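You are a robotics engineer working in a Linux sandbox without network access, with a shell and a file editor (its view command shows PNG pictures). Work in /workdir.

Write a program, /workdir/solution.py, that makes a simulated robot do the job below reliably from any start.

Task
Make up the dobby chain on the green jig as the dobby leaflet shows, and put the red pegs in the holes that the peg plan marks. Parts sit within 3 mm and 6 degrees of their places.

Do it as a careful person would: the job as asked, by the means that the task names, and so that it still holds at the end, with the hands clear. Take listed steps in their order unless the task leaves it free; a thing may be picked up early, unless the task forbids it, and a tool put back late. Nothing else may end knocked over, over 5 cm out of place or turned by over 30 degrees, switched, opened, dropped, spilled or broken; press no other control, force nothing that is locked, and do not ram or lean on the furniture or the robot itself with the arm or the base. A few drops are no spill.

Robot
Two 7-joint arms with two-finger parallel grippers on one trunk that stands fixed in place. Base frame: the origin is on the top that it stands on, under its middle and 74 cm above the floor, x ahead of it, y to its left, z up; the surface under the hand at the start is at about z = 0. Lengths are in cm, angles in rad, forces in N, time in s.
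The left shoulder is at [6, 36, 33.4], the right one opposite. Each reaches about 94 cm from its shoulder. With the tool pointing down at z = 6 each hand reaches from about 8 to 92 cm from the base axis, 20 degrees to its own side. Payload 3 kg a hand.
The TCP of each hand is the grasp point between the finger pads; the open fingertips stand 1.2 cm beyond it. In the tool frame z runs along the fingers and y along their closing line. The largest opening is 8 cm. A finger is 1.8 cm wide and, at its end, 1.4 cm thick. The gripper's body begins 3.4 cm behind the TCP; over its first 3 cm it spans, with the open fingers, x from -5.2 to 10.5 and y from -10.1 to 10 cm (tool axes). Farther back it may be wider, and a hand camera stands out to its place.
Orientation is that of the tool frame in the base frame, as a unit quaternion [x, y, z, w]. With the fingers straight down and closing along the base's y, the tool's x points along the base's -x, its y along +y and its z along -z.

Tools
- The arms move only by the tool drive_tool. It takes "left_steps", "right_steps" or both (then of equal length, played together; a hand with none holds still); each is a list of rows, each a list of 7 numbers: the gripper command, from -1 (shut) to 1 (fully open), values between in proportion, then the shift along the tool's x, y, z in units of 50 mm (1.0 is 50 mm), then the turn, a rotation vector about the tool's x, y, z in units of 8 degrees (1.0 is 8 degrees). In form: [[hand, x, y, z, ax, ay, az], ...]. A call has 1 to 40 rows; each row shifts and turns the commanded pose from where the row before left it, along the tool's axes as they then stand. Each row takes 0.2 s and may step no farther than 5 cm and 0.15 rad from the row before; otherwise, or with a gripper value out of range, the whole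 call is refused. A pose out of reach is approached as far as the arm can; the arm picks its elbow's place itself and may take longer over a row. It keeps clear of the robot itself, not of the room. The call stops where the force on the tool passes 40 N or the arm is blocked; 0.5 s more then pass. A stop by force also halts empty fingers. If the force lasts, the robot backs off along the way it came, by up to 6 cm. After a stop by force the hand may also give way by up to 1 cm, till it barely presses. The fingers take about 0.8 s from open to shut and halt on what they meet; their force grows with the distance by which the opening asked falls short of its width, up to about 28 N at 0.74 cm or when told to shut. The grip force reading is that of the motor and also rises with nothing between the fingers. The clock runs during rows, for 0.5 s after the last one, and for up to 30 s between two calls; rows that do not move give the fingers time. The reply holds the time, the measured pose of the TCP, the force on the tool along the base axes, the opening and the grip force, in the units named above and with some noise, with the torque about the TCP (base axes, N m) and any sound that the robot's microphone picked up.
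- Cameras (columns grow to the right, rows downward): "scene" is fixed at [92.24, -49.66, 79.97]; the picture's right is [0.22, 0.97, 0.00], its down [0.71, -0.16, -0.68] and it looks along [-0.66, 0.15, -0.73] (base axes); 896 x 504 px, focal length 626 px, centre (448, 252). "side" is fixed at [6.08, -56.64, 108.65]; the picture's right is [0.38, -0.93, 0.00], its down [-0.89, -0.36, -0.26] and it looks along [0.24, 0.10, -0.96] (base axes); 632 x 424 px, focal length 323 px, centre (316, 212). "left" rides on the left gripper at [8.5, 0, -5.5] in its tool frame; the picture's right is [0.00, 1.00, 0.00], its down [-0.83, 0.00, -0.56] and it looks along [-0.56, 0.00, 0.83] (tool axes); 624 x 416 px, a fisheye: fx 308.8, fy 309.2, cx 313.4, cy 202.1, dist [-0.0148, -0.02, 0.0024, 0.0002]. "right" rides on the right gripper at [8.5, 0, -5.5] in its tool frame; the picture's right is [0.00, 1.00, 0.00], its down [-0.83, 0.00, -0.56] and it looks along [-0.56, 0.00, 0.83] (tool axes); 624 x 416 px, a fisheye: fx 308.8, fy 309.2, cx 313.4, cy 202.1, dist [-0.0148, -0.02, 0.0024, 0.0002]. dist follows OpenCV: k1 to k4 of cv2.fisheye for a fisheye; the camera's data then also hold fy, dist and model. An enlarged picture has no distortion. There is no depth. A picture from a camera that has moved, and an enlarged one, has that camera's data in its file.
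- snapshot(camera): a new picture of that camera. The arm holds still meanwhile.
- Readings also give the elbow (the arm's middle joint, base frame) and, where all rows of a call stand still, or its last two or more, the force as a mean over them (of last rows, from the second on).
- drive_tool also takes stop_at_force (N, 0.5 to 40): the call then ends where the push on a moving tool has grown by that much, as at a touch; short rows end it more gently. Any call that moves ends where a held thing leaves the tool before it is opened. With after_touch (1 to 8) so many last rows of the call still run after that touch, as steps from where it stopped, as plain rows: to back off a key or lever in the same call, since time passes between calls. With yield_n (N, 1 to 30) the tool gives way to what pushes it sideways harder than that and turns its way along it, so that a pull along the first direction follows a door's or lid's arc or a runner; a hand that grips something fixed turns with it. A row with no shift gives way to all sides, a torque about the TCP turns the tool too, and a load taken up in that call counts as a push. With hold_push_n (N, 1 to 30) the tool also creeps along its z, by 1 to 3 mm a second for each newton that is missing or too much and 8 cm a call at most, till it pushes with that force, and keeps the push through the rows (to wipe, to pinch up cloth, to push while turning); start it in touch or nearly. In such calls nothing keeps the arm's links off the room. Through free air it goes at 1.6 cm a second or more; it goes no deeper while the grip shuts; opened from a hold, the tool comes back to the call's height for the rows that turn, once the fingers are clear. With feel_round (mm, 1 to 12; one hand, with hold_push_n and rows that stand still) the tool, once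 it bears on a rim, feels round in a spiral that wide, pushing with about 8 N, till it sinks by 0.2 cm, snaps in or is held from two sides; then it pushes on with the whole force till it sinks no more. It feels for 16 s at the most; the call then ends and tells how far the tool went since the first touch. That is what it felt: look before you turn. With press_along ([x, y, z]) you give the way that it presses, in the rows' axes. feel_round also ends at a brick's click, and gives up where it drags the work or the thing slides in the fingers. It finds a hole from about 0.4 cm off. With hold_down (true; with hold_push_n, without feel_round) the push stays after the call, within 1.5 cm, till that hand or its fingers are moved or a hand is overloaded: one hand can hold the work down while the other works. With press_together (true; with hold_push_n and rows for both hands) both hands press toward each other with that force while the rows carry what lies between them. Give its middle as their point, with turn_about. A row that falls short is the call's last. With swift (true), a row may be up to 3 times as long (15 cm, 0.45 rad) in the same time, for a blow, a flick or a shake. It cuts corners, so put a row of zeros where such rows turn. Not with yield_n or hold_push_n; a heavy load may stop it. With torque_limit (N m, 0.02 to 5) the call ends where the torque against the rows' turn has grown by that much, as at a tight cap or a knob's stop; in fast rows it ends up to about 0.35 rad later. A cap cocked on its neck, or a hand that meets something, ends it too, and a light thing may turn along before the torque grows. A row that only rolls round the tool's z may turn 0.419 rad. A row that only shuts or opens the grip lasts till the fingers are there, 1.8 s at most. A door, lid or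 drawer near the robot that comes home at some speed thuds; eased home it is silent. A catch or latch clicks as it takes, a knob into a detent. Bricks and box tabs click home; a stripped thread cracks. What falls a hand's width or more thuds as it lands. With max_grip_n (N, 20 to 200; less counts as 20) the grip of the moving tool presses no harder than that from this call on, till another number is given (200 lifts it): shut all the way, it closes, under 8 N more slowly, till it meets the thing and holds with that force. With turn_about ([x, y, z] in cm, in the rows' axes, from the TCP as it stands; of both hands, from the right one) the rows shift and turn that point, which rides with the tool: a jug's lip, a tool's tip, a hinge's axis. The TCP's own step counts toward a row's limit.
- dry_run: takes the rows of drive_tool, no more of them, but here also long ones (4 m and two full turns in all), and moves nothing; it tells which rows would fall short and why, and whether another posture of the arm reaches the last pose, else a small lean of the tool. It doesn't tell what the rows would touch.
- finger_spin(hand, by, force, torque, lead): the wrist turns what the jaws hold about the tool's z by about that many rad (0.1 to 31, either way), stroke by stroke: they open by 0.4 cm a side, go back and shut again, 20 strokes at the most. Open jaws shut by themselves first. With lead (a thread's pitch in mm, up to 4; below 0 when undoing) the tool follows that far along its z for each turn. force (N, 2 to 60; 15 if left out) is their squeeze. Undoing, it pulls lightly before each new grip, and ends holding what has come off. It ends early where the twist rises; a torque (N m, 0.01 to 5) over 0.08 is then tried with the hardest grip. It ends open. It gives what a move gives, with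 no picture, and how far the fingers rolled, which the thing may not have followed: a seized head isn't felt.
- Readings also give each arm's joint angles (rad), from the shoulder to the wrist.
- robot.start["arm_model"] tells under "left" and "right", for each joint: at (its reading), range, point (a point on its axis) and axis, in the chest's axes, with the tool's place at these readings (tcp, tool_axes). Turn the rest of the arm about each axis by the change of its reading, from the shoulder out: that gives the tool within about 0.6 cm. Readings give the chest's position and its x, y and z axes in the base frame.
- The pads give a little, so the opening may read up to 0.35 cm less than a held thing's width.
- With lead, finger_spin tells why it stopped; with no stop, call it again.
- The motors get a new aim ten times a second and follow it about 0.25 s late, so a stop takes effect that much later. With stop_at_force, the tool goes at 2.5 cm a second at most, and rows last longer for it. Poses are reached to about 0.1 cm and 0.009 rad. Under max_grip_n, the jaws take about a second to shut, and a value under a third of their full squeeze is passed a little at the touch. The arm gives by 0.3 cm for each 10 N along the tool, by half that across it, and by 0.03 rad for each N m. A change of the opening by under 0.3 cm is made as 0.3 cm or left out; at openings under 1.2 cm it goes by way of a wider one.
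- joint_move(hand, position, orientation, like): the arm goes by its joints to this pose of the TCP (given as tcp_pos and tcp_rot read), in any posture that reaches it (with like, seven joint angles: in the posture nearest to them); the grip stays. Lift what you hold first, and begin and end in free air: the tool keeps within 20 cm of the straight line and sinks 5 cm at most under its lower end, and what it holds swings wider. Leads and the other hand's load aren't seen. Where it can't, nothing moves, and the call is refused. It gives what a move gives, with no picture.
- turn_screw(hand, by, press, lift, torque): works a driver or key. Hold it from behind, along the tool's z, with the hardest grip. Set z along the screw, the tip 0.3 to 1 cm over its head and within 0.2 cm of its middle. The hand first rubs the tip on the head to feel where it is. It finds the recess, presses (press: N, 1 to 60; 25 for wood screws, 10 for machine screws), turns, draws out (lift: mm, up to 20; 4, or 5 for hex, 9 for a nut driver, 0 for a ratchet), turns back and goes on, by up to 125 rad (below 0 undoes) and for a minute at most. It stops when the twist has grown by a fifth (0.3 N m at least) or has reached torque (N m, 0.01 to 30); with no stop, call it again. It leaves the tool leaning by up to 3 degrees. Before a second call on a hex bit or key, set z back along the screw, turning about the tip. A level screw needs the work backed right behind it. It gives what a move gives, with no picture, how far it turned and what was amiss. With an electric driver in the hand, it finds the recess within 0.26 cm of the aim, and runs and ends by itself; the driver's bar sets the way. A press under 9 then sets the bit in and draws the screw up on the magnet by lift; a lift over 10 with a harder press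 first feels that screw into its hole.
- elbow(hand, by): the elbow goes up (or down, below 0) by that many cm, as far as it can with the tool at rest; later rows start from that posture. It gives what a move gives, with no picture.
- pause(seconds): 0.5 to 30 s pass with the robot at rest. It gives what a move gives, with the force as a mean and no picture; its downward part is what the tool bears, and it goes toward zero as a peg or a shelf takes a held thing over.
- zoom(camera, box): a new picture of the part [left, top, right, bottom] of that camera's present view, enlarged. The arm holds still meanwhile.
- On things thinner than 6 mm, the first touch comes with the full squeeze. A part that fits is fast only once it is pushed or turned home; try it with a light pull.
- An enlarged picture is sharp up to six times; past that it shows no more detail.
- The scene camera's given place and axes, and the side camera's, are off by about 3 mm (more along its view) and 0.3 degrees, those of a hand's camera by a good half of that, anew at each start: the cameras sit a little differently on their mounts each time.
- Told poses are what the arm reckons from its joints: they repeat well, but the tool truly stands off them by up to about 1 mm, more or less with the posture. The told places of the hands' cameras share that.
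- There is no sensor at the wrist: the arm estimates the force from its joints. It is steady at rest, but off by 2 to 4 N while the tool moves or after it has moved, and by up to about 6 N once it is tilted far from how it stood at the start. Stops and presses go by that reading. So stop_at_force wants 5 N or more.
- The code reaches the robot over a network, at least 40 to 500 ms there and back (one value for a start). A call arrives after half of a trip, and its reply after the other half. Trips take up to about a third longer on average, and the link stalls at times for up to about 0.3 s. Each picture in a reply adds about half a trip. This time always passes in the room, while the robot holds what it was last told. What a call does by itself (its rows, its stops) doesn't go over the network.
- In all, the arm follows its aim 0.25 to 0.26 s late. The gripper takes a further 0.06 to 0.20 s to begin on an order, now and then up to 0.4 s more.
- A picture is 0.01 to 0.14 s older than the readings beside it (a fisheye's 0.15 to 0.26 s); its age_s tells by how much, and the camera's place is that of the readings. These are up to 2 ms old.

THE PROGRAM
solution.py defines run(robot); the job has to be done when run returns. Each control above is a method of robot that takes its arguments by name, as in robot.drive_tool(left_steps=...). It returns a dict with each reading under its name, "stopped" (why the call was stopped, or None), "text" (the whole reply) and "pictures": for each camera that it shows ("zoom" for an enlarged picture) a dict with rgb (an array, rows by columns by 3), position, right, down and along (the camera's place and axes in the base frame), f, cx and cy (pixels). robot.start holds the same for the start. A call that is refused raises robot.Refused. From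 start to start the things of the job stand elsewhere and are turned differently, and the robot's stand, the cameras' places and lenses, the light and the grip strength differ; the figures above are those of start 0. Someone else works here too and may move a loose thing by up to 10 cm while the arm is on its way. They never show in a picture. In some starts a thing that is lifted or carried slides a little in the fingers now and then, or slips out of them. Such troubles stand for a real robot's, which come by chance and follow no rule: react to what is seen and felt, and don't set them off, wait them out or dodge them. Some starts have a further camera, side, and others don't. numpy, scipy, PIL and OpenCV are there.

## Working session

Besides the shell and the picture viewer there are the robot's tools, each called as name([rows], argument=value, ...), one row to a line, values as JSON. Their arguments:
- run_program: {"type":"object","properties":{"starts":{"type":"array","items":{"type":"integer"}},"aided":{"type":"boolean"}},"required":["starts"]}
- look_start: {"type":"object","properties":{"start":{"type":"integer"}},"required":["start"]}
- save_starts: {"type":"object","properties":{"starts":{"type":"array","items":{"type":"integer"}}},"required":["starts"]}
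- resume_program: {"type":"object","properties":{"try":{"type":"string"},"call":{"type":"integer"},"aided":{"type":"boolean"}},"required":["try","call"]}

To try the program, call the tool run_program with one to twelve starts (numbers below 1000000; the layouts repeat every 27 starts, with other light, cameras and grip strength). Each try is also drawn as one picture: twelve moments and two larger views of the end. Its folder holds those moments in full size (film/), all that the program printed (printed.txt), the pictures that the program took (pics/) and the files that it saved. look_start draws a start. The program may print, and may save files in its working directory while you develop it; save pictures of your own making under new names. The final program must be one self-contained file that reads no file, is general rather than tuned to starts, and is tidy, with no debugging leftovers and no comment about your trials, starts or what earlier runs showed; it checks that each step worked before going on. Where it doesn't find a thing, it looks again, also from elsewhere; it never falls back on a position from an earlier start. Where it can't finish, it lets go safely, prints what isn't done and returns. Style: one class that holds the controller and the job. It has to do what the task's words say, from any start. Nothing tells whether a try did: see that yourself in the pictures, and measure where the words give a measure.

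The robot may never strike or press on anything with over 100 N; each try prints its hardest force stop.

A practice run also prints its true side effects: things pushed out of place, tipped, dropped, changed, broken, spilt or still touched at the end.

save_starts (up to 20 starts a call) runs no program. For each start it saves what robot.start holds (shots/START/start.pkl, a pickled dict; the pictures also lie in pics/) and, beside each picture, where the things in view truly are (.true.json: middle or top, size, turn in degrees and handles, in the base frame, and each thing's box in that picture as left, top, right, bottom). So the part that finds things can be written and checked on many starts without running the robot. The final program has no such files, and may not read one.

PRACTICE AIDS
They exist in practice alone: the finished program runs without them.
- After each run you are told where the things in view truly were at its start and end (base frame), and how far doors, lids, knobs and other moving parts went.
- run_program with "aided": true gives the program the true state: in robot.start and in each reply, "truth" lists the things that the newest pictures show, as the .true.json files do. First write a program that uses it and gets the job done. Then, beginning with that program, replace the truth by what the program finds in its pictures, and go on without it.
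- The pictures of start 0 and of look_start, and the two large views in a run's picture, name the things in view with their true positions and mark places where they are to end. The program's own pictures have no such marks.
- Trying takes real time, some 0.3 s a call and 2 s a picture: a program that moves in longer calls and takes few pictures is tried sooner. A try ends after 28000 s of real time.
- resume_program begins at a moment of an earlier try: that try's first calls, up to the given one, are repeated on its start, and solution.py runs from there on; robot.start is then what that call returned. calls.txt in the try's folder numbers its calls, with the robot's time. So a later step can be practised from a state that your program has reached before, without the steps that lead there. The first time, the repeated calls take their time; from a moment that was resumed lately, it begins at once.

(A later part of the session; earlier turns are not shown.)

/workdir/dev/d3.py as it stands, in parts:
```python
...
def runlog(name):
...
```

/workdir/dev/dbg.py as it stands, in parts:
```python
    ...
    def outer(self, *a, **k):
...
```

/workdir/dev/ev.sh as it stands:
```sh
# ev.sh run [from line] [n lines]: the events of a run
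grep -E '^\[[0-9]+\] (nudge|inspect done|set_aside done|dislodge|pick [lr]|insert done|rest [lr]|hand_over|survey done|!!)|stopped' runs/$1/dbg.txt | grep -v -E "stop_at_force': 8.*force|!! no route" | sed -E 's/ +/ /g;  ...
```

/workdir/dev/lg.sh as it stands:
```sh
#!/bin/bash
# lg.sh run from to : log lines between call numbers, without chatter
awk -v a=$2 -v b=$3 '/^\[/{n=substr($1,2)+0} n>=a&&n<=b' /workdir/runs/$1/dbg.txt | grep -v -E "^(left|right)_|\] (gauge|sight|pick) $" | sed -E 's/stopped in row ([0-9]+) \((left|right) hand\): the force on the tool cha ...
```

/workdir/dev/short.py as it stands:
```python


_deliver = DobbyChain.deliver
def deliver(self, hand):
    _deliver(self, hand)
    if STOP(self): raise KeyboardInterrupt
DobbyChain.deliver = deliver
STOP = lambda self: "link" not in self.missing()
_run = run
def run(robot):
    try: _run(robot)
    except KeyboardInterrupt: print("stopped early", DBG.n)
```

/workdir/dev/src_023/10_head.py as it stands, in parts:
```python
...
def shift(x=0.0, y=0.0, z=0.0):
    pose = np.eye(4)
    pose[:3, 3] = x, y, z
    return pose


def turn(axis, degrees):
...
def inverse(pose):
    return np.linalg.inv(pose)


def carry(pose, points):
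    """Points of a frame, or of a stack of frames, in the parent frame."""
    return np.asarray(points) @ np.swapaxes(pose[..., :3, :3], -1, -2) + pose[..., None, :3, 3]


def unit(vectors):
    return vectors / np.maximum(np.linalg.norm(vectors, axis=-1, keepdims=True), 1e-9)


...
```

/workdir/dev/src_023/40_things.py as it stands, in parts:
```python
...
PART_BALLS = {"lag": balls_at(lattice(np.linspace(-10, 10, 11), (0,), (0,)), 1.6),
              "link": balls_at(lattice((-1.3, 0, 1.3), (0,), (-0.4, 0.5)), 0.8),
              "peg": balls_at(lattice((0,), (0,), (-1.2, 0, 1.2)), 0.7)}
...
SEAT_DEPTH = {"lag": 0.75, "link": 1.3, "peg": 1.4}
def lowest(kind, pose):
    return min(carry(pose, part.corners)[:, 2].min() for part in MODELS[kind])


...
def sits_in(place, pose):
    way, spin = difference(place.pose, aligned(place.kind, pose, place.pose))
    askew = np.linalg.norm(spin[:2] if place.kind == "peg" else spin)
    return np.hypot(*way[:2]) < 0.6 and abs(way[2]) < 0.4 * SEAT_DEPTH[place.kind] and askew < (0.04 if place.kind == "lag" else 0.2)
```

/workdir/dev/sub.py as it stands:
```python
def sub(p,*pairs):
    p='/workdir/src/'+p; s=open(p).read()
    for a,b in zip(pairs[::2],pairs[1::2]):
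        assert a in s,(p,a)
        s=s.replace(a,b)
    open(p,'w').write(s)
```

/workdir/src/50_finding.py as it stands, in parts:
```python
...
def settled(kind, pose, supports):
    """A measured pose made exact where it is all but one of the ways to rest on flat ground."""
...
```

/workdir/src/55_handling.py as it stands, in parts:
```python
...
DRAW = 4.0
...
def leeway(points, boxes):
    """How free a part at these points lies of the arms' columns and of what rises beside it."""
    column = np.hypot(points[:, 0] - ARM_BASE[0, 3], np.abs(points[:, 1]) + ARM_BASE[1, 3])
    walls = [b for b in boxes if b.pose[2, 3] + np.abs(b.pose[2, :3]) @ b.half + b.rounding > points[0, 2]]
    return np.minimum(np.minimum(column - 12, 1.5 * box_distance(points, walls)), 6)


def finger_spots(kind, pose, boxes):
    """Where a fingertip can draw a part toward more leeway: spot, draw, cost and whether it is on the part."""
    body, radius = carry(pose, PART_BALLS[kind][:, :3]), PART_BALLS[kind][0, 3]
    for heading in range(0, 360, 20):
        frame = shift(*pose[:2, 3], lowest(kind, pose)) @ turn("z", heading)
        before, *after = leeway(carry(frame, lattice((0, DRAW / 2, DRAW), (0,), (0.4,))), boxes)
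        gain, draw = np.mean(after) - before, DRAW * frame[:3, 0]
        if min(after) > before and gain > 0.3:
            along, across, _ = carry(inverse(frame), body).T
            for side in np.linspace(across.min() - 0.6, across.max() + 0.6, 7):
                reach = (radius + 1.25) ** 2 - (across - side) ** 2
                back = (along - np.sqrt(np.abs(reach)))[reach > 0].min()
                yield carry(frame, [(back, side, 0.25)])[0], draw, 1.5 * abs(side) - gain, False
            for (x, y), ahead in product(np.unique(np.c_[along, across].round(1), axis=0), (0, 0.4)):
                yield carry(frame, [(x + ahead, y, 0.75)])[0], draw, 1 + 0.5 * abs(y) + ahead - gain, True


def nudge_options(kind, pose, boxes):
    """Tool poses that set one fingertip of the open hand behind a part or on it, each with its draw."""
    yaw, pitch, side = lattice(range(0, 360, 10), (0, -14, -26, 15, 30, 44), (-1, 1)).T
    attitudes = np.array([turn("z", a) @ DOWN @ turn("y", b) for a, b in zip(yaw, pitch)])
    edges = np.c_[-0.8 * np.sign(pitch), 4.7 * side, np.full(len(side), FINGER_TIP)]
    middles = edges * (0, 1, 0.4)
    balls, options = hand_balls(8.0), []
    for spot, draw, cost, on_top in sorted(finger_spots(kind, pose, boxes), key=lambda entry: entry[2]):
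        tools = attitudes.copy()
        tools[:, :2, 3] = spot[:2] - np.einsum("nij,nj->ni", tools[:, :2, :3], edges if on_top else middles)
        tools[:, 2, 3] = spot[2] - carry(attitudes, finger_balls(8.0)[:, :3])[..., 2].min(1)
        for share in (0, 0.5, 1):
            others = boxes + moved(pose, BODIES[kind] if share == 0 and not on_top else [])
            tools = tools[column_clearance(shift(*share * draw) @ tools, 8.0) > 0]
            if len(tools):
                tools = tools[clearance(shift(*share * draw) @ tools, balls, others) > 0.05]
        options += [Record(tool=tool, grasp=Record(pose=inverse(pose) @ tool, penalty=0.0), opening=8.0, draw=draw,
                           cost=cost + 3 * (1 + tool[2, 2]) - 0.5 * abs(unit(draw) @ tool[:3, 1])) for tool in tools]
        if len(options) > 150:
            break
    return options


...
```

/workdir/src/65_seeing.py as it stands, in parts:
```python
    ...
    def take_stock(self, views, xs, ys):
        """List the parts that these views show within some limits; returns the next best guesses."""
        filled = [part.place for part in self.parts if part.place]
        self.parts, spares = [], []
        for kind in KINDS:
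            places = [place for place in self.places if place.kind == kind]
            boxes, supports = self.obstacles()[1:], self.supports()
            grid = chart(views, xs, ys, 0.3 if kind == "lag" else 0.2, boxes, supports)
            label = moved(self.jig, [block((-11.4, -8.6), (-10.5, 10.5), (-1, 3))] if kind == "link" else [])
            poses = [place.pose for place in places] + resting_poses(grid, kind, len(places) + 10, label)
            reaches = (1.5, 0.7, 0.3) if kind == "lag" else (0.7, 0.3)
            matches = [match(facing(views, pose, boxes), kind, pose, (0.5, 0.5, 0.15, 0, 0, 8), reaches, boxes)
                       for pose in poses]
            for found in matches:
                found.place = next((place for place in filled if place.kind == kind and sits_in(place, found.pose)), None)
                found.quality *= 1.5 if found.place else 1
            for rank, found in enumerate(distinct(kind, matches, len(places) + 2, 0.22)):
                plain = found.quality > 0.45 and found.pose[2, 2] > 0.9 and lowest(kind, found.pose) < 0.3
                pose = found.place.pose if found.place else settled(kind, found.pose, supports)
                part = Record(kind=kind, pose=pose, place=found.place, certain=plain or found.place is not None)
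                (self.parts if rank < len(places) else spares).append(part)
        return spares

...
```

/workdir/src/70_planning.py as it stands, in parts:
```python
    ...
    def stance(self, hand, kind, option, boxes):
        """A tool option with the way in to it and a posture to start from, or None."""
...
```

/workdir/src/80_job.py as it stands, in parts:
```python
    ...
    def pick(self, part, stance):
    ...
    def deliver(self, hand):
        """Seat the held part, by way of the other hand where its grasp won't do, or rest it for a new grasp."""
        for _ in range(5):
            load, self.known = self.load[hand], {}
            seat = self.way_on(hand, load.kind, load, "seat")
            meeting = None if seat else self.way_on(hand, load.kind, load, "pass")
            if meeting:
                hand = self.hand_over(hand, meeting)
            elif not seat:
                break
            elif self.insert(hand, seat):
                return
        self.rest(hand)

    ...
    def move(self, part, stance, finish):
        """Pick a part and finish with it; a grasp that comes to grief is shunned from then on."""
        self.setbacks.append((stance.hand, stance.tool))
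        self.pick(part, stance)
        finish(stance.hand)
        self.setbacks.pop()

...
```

```bash
cd /workdir; cat > /tmp/e7.py <<'EOF'
exec(open('dev/sub.py').read())
s=open('src/55_handling.py').read()
a=s.index('def finger_spots('); b=s.index('def nudge_options(')
s=s[:a]+'''def finger_spots(kind, pose, boxes):
    """Where a fingertip can draw a part toward more leeway: spot, draw, cost and whether it is on the part."""
    radius = PART_BALLS[kind][0, 3]
    spine = carry(pose, np.linspace(*PART_BALLS[kind][[0, -1], :3], 13))
    for heading in range(0, 360, 20):
        frame = shift(*pose[:2, 3], lowest(kind, pose)) @ turn("z", heading)
        along, across, _ = carry(inverse(frame), spine).T
        spots = [(x, y, 0.75, DRAW * X / 2) for x, y in zip(along[::3], across[::3])
                 if not (kind == "link" and pose[2, 2] < -0.5)]
        for side in np.linspace(across.min() - 1.2, across.max() + 1.2, 13):
            reach = (radius + 1.25) ** 2 - (across - side) ** 2
            backs = np.where(reach > 0, along - np.sqrt(np.abs(reach)), np.inf)
            normal = unit(np.array([along[backs.argmin()] - backs.min(), across[backs.argmin()] - side, 0]))
            spots.append((backs.min(), side, 0.25, DRAW * normal[0] * unit(normal + X) / (1 + abs(side) / 2)))
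        for x, y, z, slide in spots:
            before, *after = leeway(carry(frame, np.outer((0, 0.5, 1), slide) + 0.4 * Z), boxes)
            if min(after) > before and after[1] > before + 0.15:
                yield carry(frame, [(x, y, z)])[0], DRAW * frame[:3, 0], 2 * (before - after[1]), z > 0.5


'''+s[b:]
open('src/55_handling.py','w').write(s)
sub('65_seeing.py',
"""        filled = [part.place for part in self.parts if part.place]
        self.parts, spares = [], []
""","""        known, self.parts, spares = [part for part in self.parts if part.certain], [], []
""",
"""                found.place = next((place for place in filled if place.kind == kind and sits_in(place, found.pose)), None)
                found.quality *= 1.5 if found.place else 1
""","""                found.part = next((part for part in known if part.kind == kind and unmoved(part, found.pose)), None)
                found.quality *= 1.5 if found.part else 1
""",
"""                plain = found.quality > 0.45 and found.pose[2, 2] > 0.9 and lowest(kind, found.pose) < 0.3
                pose = found.place.pose if found.place else settled(kind, found.pose, supports)
                part = Record(kind=kind, pose=pose, place=found.place, certain=plain or found.place is not None)
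""","""                plain = (kind != "link" and found.quality > 0.45 and found.pose[2, 2] > 0.9
                         and lowest(kind, found.pose) < 0.3)
                part = found.part or Record(kind=kind, pose=settled(kind, found.pose, supports), place=None, certain=plain)
""")
sub('40_things.py',
"""    return np.hypot(*way[:2]) < 0.6 and abs(way[2]) < 0.4 * SEAT_DEPTH[place.kind] and askew < (0.04 if place.kind == "lag" else 0.2)
""",'''    return (np.hypot(*way[:2]) < 0.6 and abs(way[2]) < 0.4 * SEAT_DEPTH[place.kind]
            and askew < (0.04 if place.kind == "lag" else 0.2))


def unmoved(part, pose):
    """Whether a part that is seen in this pose lies as it did."""
    if part.place:
        return sits_in(part.place, pose)
    before, now = (carry(either, PART_BALLS[part.kind][:, :3]) for either in (part.pose, pose))
    return cdist(before, now).min(1).max() < 0.4
''')
sub('80_job.py',
"""        self.setbacks.append((stance.hand, stance.tool))
        self.pick(part, stance)
""","""        self.setbacks.append((stance.hand, stance.tool))
        part.certain = False
        self.pick(part, stance)
""",
"        for _ in range(5):\n            if not any(other is part","        for _ in range(7):\n            if not any(other is part")
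EOF
python3 /tmp/e7.py; python3 dev/n1.py 023_start18:95 023_start18:800 023_start13:800 023_start23:930 025_start13:129 025_start13:282;  sed -i 's/^STOP = .*/STOP = lambda self: True/' dev/short.py; dev/build.sh dev/dbg.py dev/short.py
```

```text
023_start18:95 peg [ 13.33 -44.63   1.8 ] [0. 0. 1.] 0 0.8s 0.8s
023_start18:95 peg [ 17.33 -31.97   0.6 ] [-1.  0.  0.] 5 1.0s 1.0s
    left finger [ 17.7  -31.49   1.16] draw [2.   3.46 0.  ] cost -3.5 price -2.7 z [-0.24  0.   -0.97] y [-0. -1.  0.]
023_start18:800 peg [ 17.33 -31.98   0.6 ] [-1.  0.  0.] 0 1.1s 1.1s
023_start13:800 link [ 13.28 -27.59   1.1 ] [0. 0. 1.] 12 0.8s 0.8s
    left finger [ 11.56 -24.76   0.66] draw [ 3.76 -1.37  0.  ] cost -0.7 price -0.5 z [-0.19 -0.16 -0.97] y [ 0.64 -0.77  0.  ]
023_start23:930 link [ 12.47 -25.93   1.1 ] [ 0.  0. -1.] 49 0.7s 0.7s
    left finger [ 14.49 -27.82   1.01] draw [-2.    3.46  0.  ] cost -2.3 price -1.5 z [-0.68 -0.12 -0.72] y [-0.17  0.98  0.  ]
025_start13:129 link [ 14.8  -29.39   1.1 ] [0. 0. 1.] 3 0.8s 0.8s
    left finger [ 13.31 -26.63   1.02] draw [ 3.76 -1.37  0.  ] cost -0.5 price 0.6 z [-0.53 -0.45 -0.72] y [-0.64  0.77  0.  ]
025_start13:282 link [ 16.04 -31.58   1.1 ] [ 0.  0. -1.] 1 0.6s 0.6s
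    left finger [ 15.76 -28.39   0.86] draw [ 3.06 -2.57  0.  ] cost -0.5 price 0.2 z [-0.5   0.   -0.87] y [0. 1. 0.]
```

run_program(starts=[18], aided=true)

```text
start 18: the program ran to its end; ended at 455 s after 282 calls; force stops 0; side effects: none; picture: runs/027_start18/film.png
truly, at the start (base frame, cm): dobby lag middle [20.4, -6.0, 0.9], turned 175.0 degrees; dobby lag middle [34.7, 0.0, 0.9], turned 5.0 degrees; dobby lag middle [16.1, 6.2, 0.9], turned -2.0 degrees; dobby lag middle [42.5, 9.4, 0.9], turned 6.0 degrees; brass link middle [47.4, -54.7, 1.1], turned -132.0 degrees; brass link middle [45.5, -29.6, 1.1], turned -107.0 degrees; brass link middle [50.3, -66.8, 1.1], turned 95.0 degrees; brass link middle [20.8, -30.9, 1.1], turned 171.0 degrees; brass link middle [34.0, -68.5, 1.1], turned 14.0 degrees; brass link middle [4.1, -50.8, 1.1], turned 154.0 degrees; dobby peg middle [37.2, -36.4, 1.8], turned -34.0 degrees; dobby peg middle [17.3, -32.0, 0.6], turned 113.0 degrees; dobby peg middle [49.3, -35.2, 1.8], turned -119.0 degrees; dobby peg middle [21.1, -24.9, 1.8], turned 27.0 degrees; dobby peg middle [46.5, -21.1, 0.6], turned -94.0 degrees; dobby peg middle [24.6, -67.1, 1.8], turned -111.0 degrees
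truly, at the end (base frame, cm): dobby lag middle [20.4, -6.0, 0.9], turned 175.0 degrees; dobby lag middle [34.7, 0.0, 0.9], turned 5.0 degrees; dobby lag middle [26.9, -23.0, 2.7], turned 90.0 degrees; dobby lag middle [42.5, 9.4, 0.9], turned 6.0 degrees; brass link middle [47.4, -54.7, 1.1], turned -132.0 degrees; brass link middle [45.5, -29.6, 1.1], turned -107.0 degrees; brass link middle [50.3, -66.8, 1.1], turned 95.0 degrees; brass link middle [20.8, -30.9, 1.1], turned 171.0 degrees; brass link middle [34.0, -68.5, 1.1], turned 14.0 degrees; brass link middle [4.1, -50.8, 1.1], turned 154.0 degrees; dobby peg middle [37.2, -36.4, 1.8], turned -34.0 degrees; dobby peg middle [25.5, 13.6, 0.6], turned 178.0 degrees; dobby peg middle [49.3, -35.2, 1.8], turned -119.0 degrees; dobby peg middle [20.6, -22.5, 0.6], turned 12.0 degrees; dobby peg middle [46.5, -21.1, 0.6], turned -94.0 degrees; dobby peg middle [24.6, -67.1, 1.8], turned -111.0 degrees
stopped early 282
```

```bash
cd /workdir; dev/ev.sh $(ls runs | tail -1)
```

```text
[76] !! refused joint_move it found no way there; nothing moved [0.91 0.94 0.44 1.23 0.12 1.22 1.78] [0.59 0.53 0.37 1.49 0.05 0.67 1.79]
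[80] inspect done [20.94 -30.88 1.1] z[0. 0. 1.] yaw80.6 sure | err [0.14 0.02 0.] tyaw 171.0 ttilt 0
[94] inspect done [50.29 -66.74 1.1] z[0. 0. 1.] yaw4.8 sure | err [-0.01 0.06 0.] tyaw 95.0 ttilt 0
[103] inspect done [47.46 -54.69 1.1] z[0. 0. 1.] yaw137.8 sure | err [0.06 0.01 0.] tyaw -132.0 ttilt 0
[109] inspect done [4.07 -50.81 1.1] z[0. 0. 1.] yaw64.1 sure | err [-0.03 -0.01 0.] tyaw 154.0 ttilt 0
[118] inspect done [34.05 -68.48 1.1] z[0. 0. 1.] yaw103.9 sure | err [0.05 0.02 0.] tyaw 14.0 ttilt 0
[128] inspect done [45.54 -29.65 1.1] z[0. 0. 1.] yaw162.8 sure | err [0.04 -0.05 0.] tyaw -107.0 ttilt 0
[138] inspect done [17.33 -32. 0.6] z[0.92 0.4 0.] yaw23.6 sure | err [0.03 -0. 0.] tyaw 113.0 ttilt 90
[147] inspect done [46.5 -21.13 0.6] z[1. -0.07 0.] yaw-3.9 sure | err [0. -0.03 0.] tyaw -94.0 ttilt 90
[147] survey done 
[147] dislodge peg [17.33 -32. 0.6] z[0.92 0.4 0.] yaw23.6
[147] set_aside done False
[147] nudge left draw [0.69 3.94 0.] cost -2.6 tool [17.95 -26.82 2.13] z[-0.24 0. -0.97] yaw-0.0
[154] drive left 20 {'stop_at_force': 6} [17.91 -26.87 2.53] w 7.99 F [-0.7 -0.6 0.9] t 231.6 stopped in row 20 (left hand): the force on the tool cha
[172] inspect done [17.12 -30.45 0.6] z[0.96 0.3 0.] yaw17.2 sure | err [0.12 0.05 0.] tyaw 108.0 ttilt 90
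[172] nudge done [17.12 -30.45 0.6] z[0.96 0.3 0.] yaw17.2
[172] set_aside done False
[172] nudge left draw [2. 3.46 0.] cost -3.5 tool [18.17 -25.39 2.24] z[-0.5 0. -0.87] yaw180.0
[179] drive left 20 {'stop_at_force': 6} [18.26 -25.44 2.64] w 7.99 F [-1.4 0.5 1.5] t 281.9 stopped in row 20 (left hand): the force on the tool chan
[194] inspect done [16.98 -30. 0.6] z[0.94 0.33 0.] yaw19.5 sure | err [0.08 0. 0.] tyaw -71.0 ttilt 90
[194] nudge done [16.98 -30. 0.6] z[0.94 0.33 0.] yaw19.5
[194] set_aside done False
[194] nudge left draw [3.06 2.57 0.] cost -4.2 tool [17.62 -24.9 2.13] z[-0.24 0. -0.97] yaw-0.0
[198] drive left 19 {'stop_at_force': 6} [17.66 -24.96 2.56] w 7.99 F [-1.7 0.3 -0.8] t 318.9 stopped in row 19 (left hand): the force on the tool cha
[219] inspect done [18.01 -29.04 0.6] z[0.97 0.26 0.] yaw15.0 sure | err [0.11 0.06 0.] tyaw -75.0 ttilt 90
[219] nudge done [18.01 -29.04 0.6] z[0.97 0.26 0.] yaw15.0
[219] pick left w1.2 pitch52 gap0.31 tool [19.28 -28.81 2.08] z[-0.6 -0.03 -0.8] yaw170.2
[235] rest left
[239] drive left 16 {'stop_at_force': 6} [25.52 12.11 2.1] w 1.09 F [-3. 0.8 1.4] t 392.0 stopped in row 16 (left hand): the force on the tool changed
[253] inspect done [25.6 13.66 0.6] z[-0.03 -1. 0.] yaw-91.6 sure | err [0.1 0.06 0.] tyaw 178.0 ttilt 90
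[253] set_aside done True
[253] dislodge done True
[253] pick left w2.6 pitch15 gap1.00 tool [16.1 6.04 2.39] z[-0.26 0.01 -0.97] yaw-1.6
[276] drive left 4 {'feel_round': 4} [27. -23.15 4.09] w 2.57 F [-2.4 -0.6 0.] t 448.9 stopped in row 4 (left hand): it sank and bears again, or is he
[282] insert done True
```

```bash
cd /workdir; cat > dev/w1.py <<'EOF'
# w1.py run: when things moved, by the truth logged with the pictures
exec(open('/workdir/dev/d3.py').read())
for name in sys.argv[1:]:
    seen={}
    for n,v in runlog(name).views.items():
        for t in v['truth']:
            if t['name'] not in ('dobby peg','brass link','dobby lag'): continue
            k=(t['name'],tuple(np.round(t['centre'],0))); c=np.array(t['centre'])
            k=next((j for j in seen if j[0]==t['name'] and np.linalg.norm(np.array(j[1])-c)<0.45),(t['name'],tuple(t['centre'])))
            seen.setdefault(k,[n,n,0]); seen[k][1]=n; seen[k][2]+=1
    for k,(a,b,m) in sorted(seen.items(),key=lambda e:(e[0][0],e[1][0])):
        if k[1][2]<2.4 and (a>60 or len(sys.argv)==2) and m>1 and k[0]==os.environ.get('K',k[0]): print(name,k,a,b)
EOF
K='dobby peg' python3 dev/w1.py 027_start18; dev/lg.sh 027_start18 172 235 120 | grep -E 'drive|joint' | head -50
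```

```text
027_start18 ('dobby peg', (37.2, -36.4, 1.8)) 12 282
027_start18 ('dobby peg', (17.3, -32.0, 0.6)) 12 147
027_start18 ('dobby peg', (49.3, -35.2, 1.8)) 12 282
027_start18 ('dobby peg', (21.1, -24.9, 1.8)) 12 227
027_start18 ('dobby peg', (46.5, -21.1, 0.6)) 12 282
027_start18 ('dobby peg', (24.6, -67.1, 1.8)) 12 282
027_start18 ('dobby peg', (47.9, -70.4, 1.8)) 52 58
027_start18 ('dobby peg', (17.0, -30.5, 0.6)) 162 172
027_start18 ('dobby peg', (16.9, -30.0, 0.6)) 186 194
027_start18 ('dobby peg', (17.9, -29.1, 0.6)) 207 227
027_start18 ('dobby peg', (20.6, -22.5, 0.6)) 235 282
027_start18 ('dobby peg', (25.5, 13.6, 0.6)) 247 282
[173] joint right 0 [ 30.26 -58.57 20.02] w 7.99 F [ 0.2 -1.4 -0.4] t 265.7 
[174] joint right 0 [ 9.18 -79.15 36.93] w 7.99 F [ 1.2 -2.1 -1.9] t 268.1 
[175] joint left 0 [44.69 39.11 25.34] w 7.99 F [-2.1 0.5 -1. ] t 271.0 
[176] joint left 0 [11.55 3.46 17.47] w 7.99 F [-0.3 1.1 -0.4] t 273.7 
[177] joint left 0 [ 23.06 -24.67 10.92] w 7.99 F [-1.7 1.1 1.3] t 276.0 
[178] drive left 3 [ 18.15 -25.36 6.11] w 7.99 F [-0.5 0.2 2.1] t 277.2 
[179] drive left 20 {'stop_at_force': 6} [ 18.26 -25.44 2.64] w 7.99 F [-1.4 0.5 1.5] t 281.9 TOUCH r20
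[180] drive left 1 [ 18.25 -25.44 2.67] w 7.99 F [-0.9 0.6 3.4] t 282.7 
[181] drive left 11 {'stop_at_force': 12} [ 20.28 -21.96 2.34] w 7.99 F [-3. -3. 0.7] t 285.6 
[182] drive left 3 [ 20.23 -21.93 6.09] w 7.99 F [-0.5 0. -1.3] t 286.8 
[183] drive left 5 [ 23.02 -24.64 11.03] w 7.99 F [-2.1 -0.9 1.2] t 288.6 
[184] joint left 0 [ 22.05 -28.67 13.27] w 7.99 F [-0.8 -0.7 0.1] t 289.7 
[187] joint left 0 [ 29.25 -28.56 13.78] w 7.99 F [-2.1 -0.3 0.1] t 293.1 
[188] joint left 0 [ 18.99 -25.49 13.49] w 7.99 F [ 0.6 -1.6 -0.4] t 295.1 
[191] joint left 0 [ 33.93 -29.39 11.55] w 7.99 F [-1.5 -0.9 0. ] t 299.2 
[192] joint left 0 [ 25.07 -31.72 11.67] w 7.99 F [-1.4 -1.1 0.1] t 301.1 
[195] joint left 0 [ 29.99 -31.34 13.54] w 7.99 F [-1.8 -0.4 0.6] t 309.8 
[196] joint left 0 [ 22.51 -24.38 10.86] w 7.99 F [-2.2 -1.5 -0.1] t 313.0 
[197] drive left 3 [ 17.6 -24.88 5.9 ] w 7.99 F [-1.1 -0.4 0.8] t 314.2 
[198] drive left 19 {'stop_at_force': 6} [ 17.66 -24.96 2.56] w 7.99 F [-1.7 0.3 -0.8] t 318.9 TOUCH r19
[199] drive left 1 [ 17.65 -24.93 2.58] w 7.99 F [-1.7 0.1 1.7] t 319.7 
[200] drive left 10 {'stop_at_force': 12} [ 20.62 -22.31 2.23] w 7.99 F [-2.4 0.1 1.8] t 322.3 
[201] drive left 3 [ 20.67 -22.36 6.06] w 7.99 F [-3.2 -0.6 -1.4] t 323.5 
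[202] drive left 4 [ 22.55 -24.36 10.89] w 7.99 F [-2.8 -0.7 -0.7] t 324.9 
[203] joint left 0 [ 29.22 -27.34 12.79] w 7.99 F [-1.6 0.2 -0.2] t 327.6 
[204] joint left 0 [ 35.55 -29.69 15.19] w 7.99 F [-2.5 -1.4 0.4] t 330.3 
[205] joint left 0 [ 22.42 -28.7 13.23] w 7.99 F [ 0.4 -0.1 0.1] t 331.4 
[208] joint left 0 [ 21.17 -27.43 15.14] w 7.99 F [-0.9 -1.2 0.3] t 334.1 
[209] joint left 0 [ 19.3 -25.56 13.5 ] w 7.99 F [-1.2 -1.4 -1.1] t 335.1 
[212] joint left 0 [49.58 9.67 34.27] w 7.99 F [-0.4 0. 0.1] t 338.9 
[213] joint left 0 [33.58 49.02 49.46] w 7.99 F [-1. -0.5 -0.2] t 341.4 
[214] joint left 0 [ 8.99 79.18 36.9 ] w 7.99 F [-0.9 0.5 2. ] t 343.9 
[215] joint right 0 [ 29.92 -69.37 18.34] w 7.99 F [ 0.7 -2.2 -1.6] t 346.9 
[216] joint right 0 [ 53.1 -49.39 25.84] w 7.99 F [-0.7 -2.6 -1.2] t 349.2 
[217] joint right 0 [ 25.34 -31.69 11.55] w 7.99 F [-0.7 -3.2 -2.3] t 350.9 
[220] joint right 0 [ 47.61 -43.07 24.65] w 7.99 F [-1.7 -1. -1.6] t 358.7 
[221] joint right 0 [ 33.17 -67.16 21.46] w 7.99 F [ 1. 0.1 -0.4] t 360.8 
[222] joint right 0 [ 9. -79.26 36.99] w 7.99 F [ 1.3 -1.1 -0.6] t 362.9 
[223] joint left 0 [60.24 49.8 43.34] w 7.99 F [ 0.2 1.2 -0.4] t 365.4 
[224] joint left 0 [ 47.37 -16.25 53.96] w 7.99 F [-0.1 0.2 0.7] t 367.5 
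[225] joint left 0 [ 19.25 -28.87 10.83] w 7.99 F [-0.8 -0.5 0.8] t 370.0 
[228] drive left 1 [ 19.27 -28.86 10.83] w 2.48 F [-0.9 -0.2 0.2] t 372.6 
[229] drive left 2 [ 19.3 -28.81 5.95] w 2.48 F [-1.8 -0.6 2.1] t 373.6 
[230] drive left 10 {'stop_at_force': 8} [ 19.3 -28.78 2.03] w 2.48 F [-2.2 -1. 1.5] t 376.1 
[231] drive left 1 [ 19.32 -28.79 2.04] w 1.09 F [-2.6 -0.9 0.8] t 377.3 
[232] drive left 3 [ 19.26 -28.83 5.84] w 1.09 F [-2.1 -0.5 -1.3] t 378.5 
[233] drive left 4 [ 19.25 -28.83 10.97] w 1.09 F [-0.5 -0.9 -0.6] t 379.9 
```

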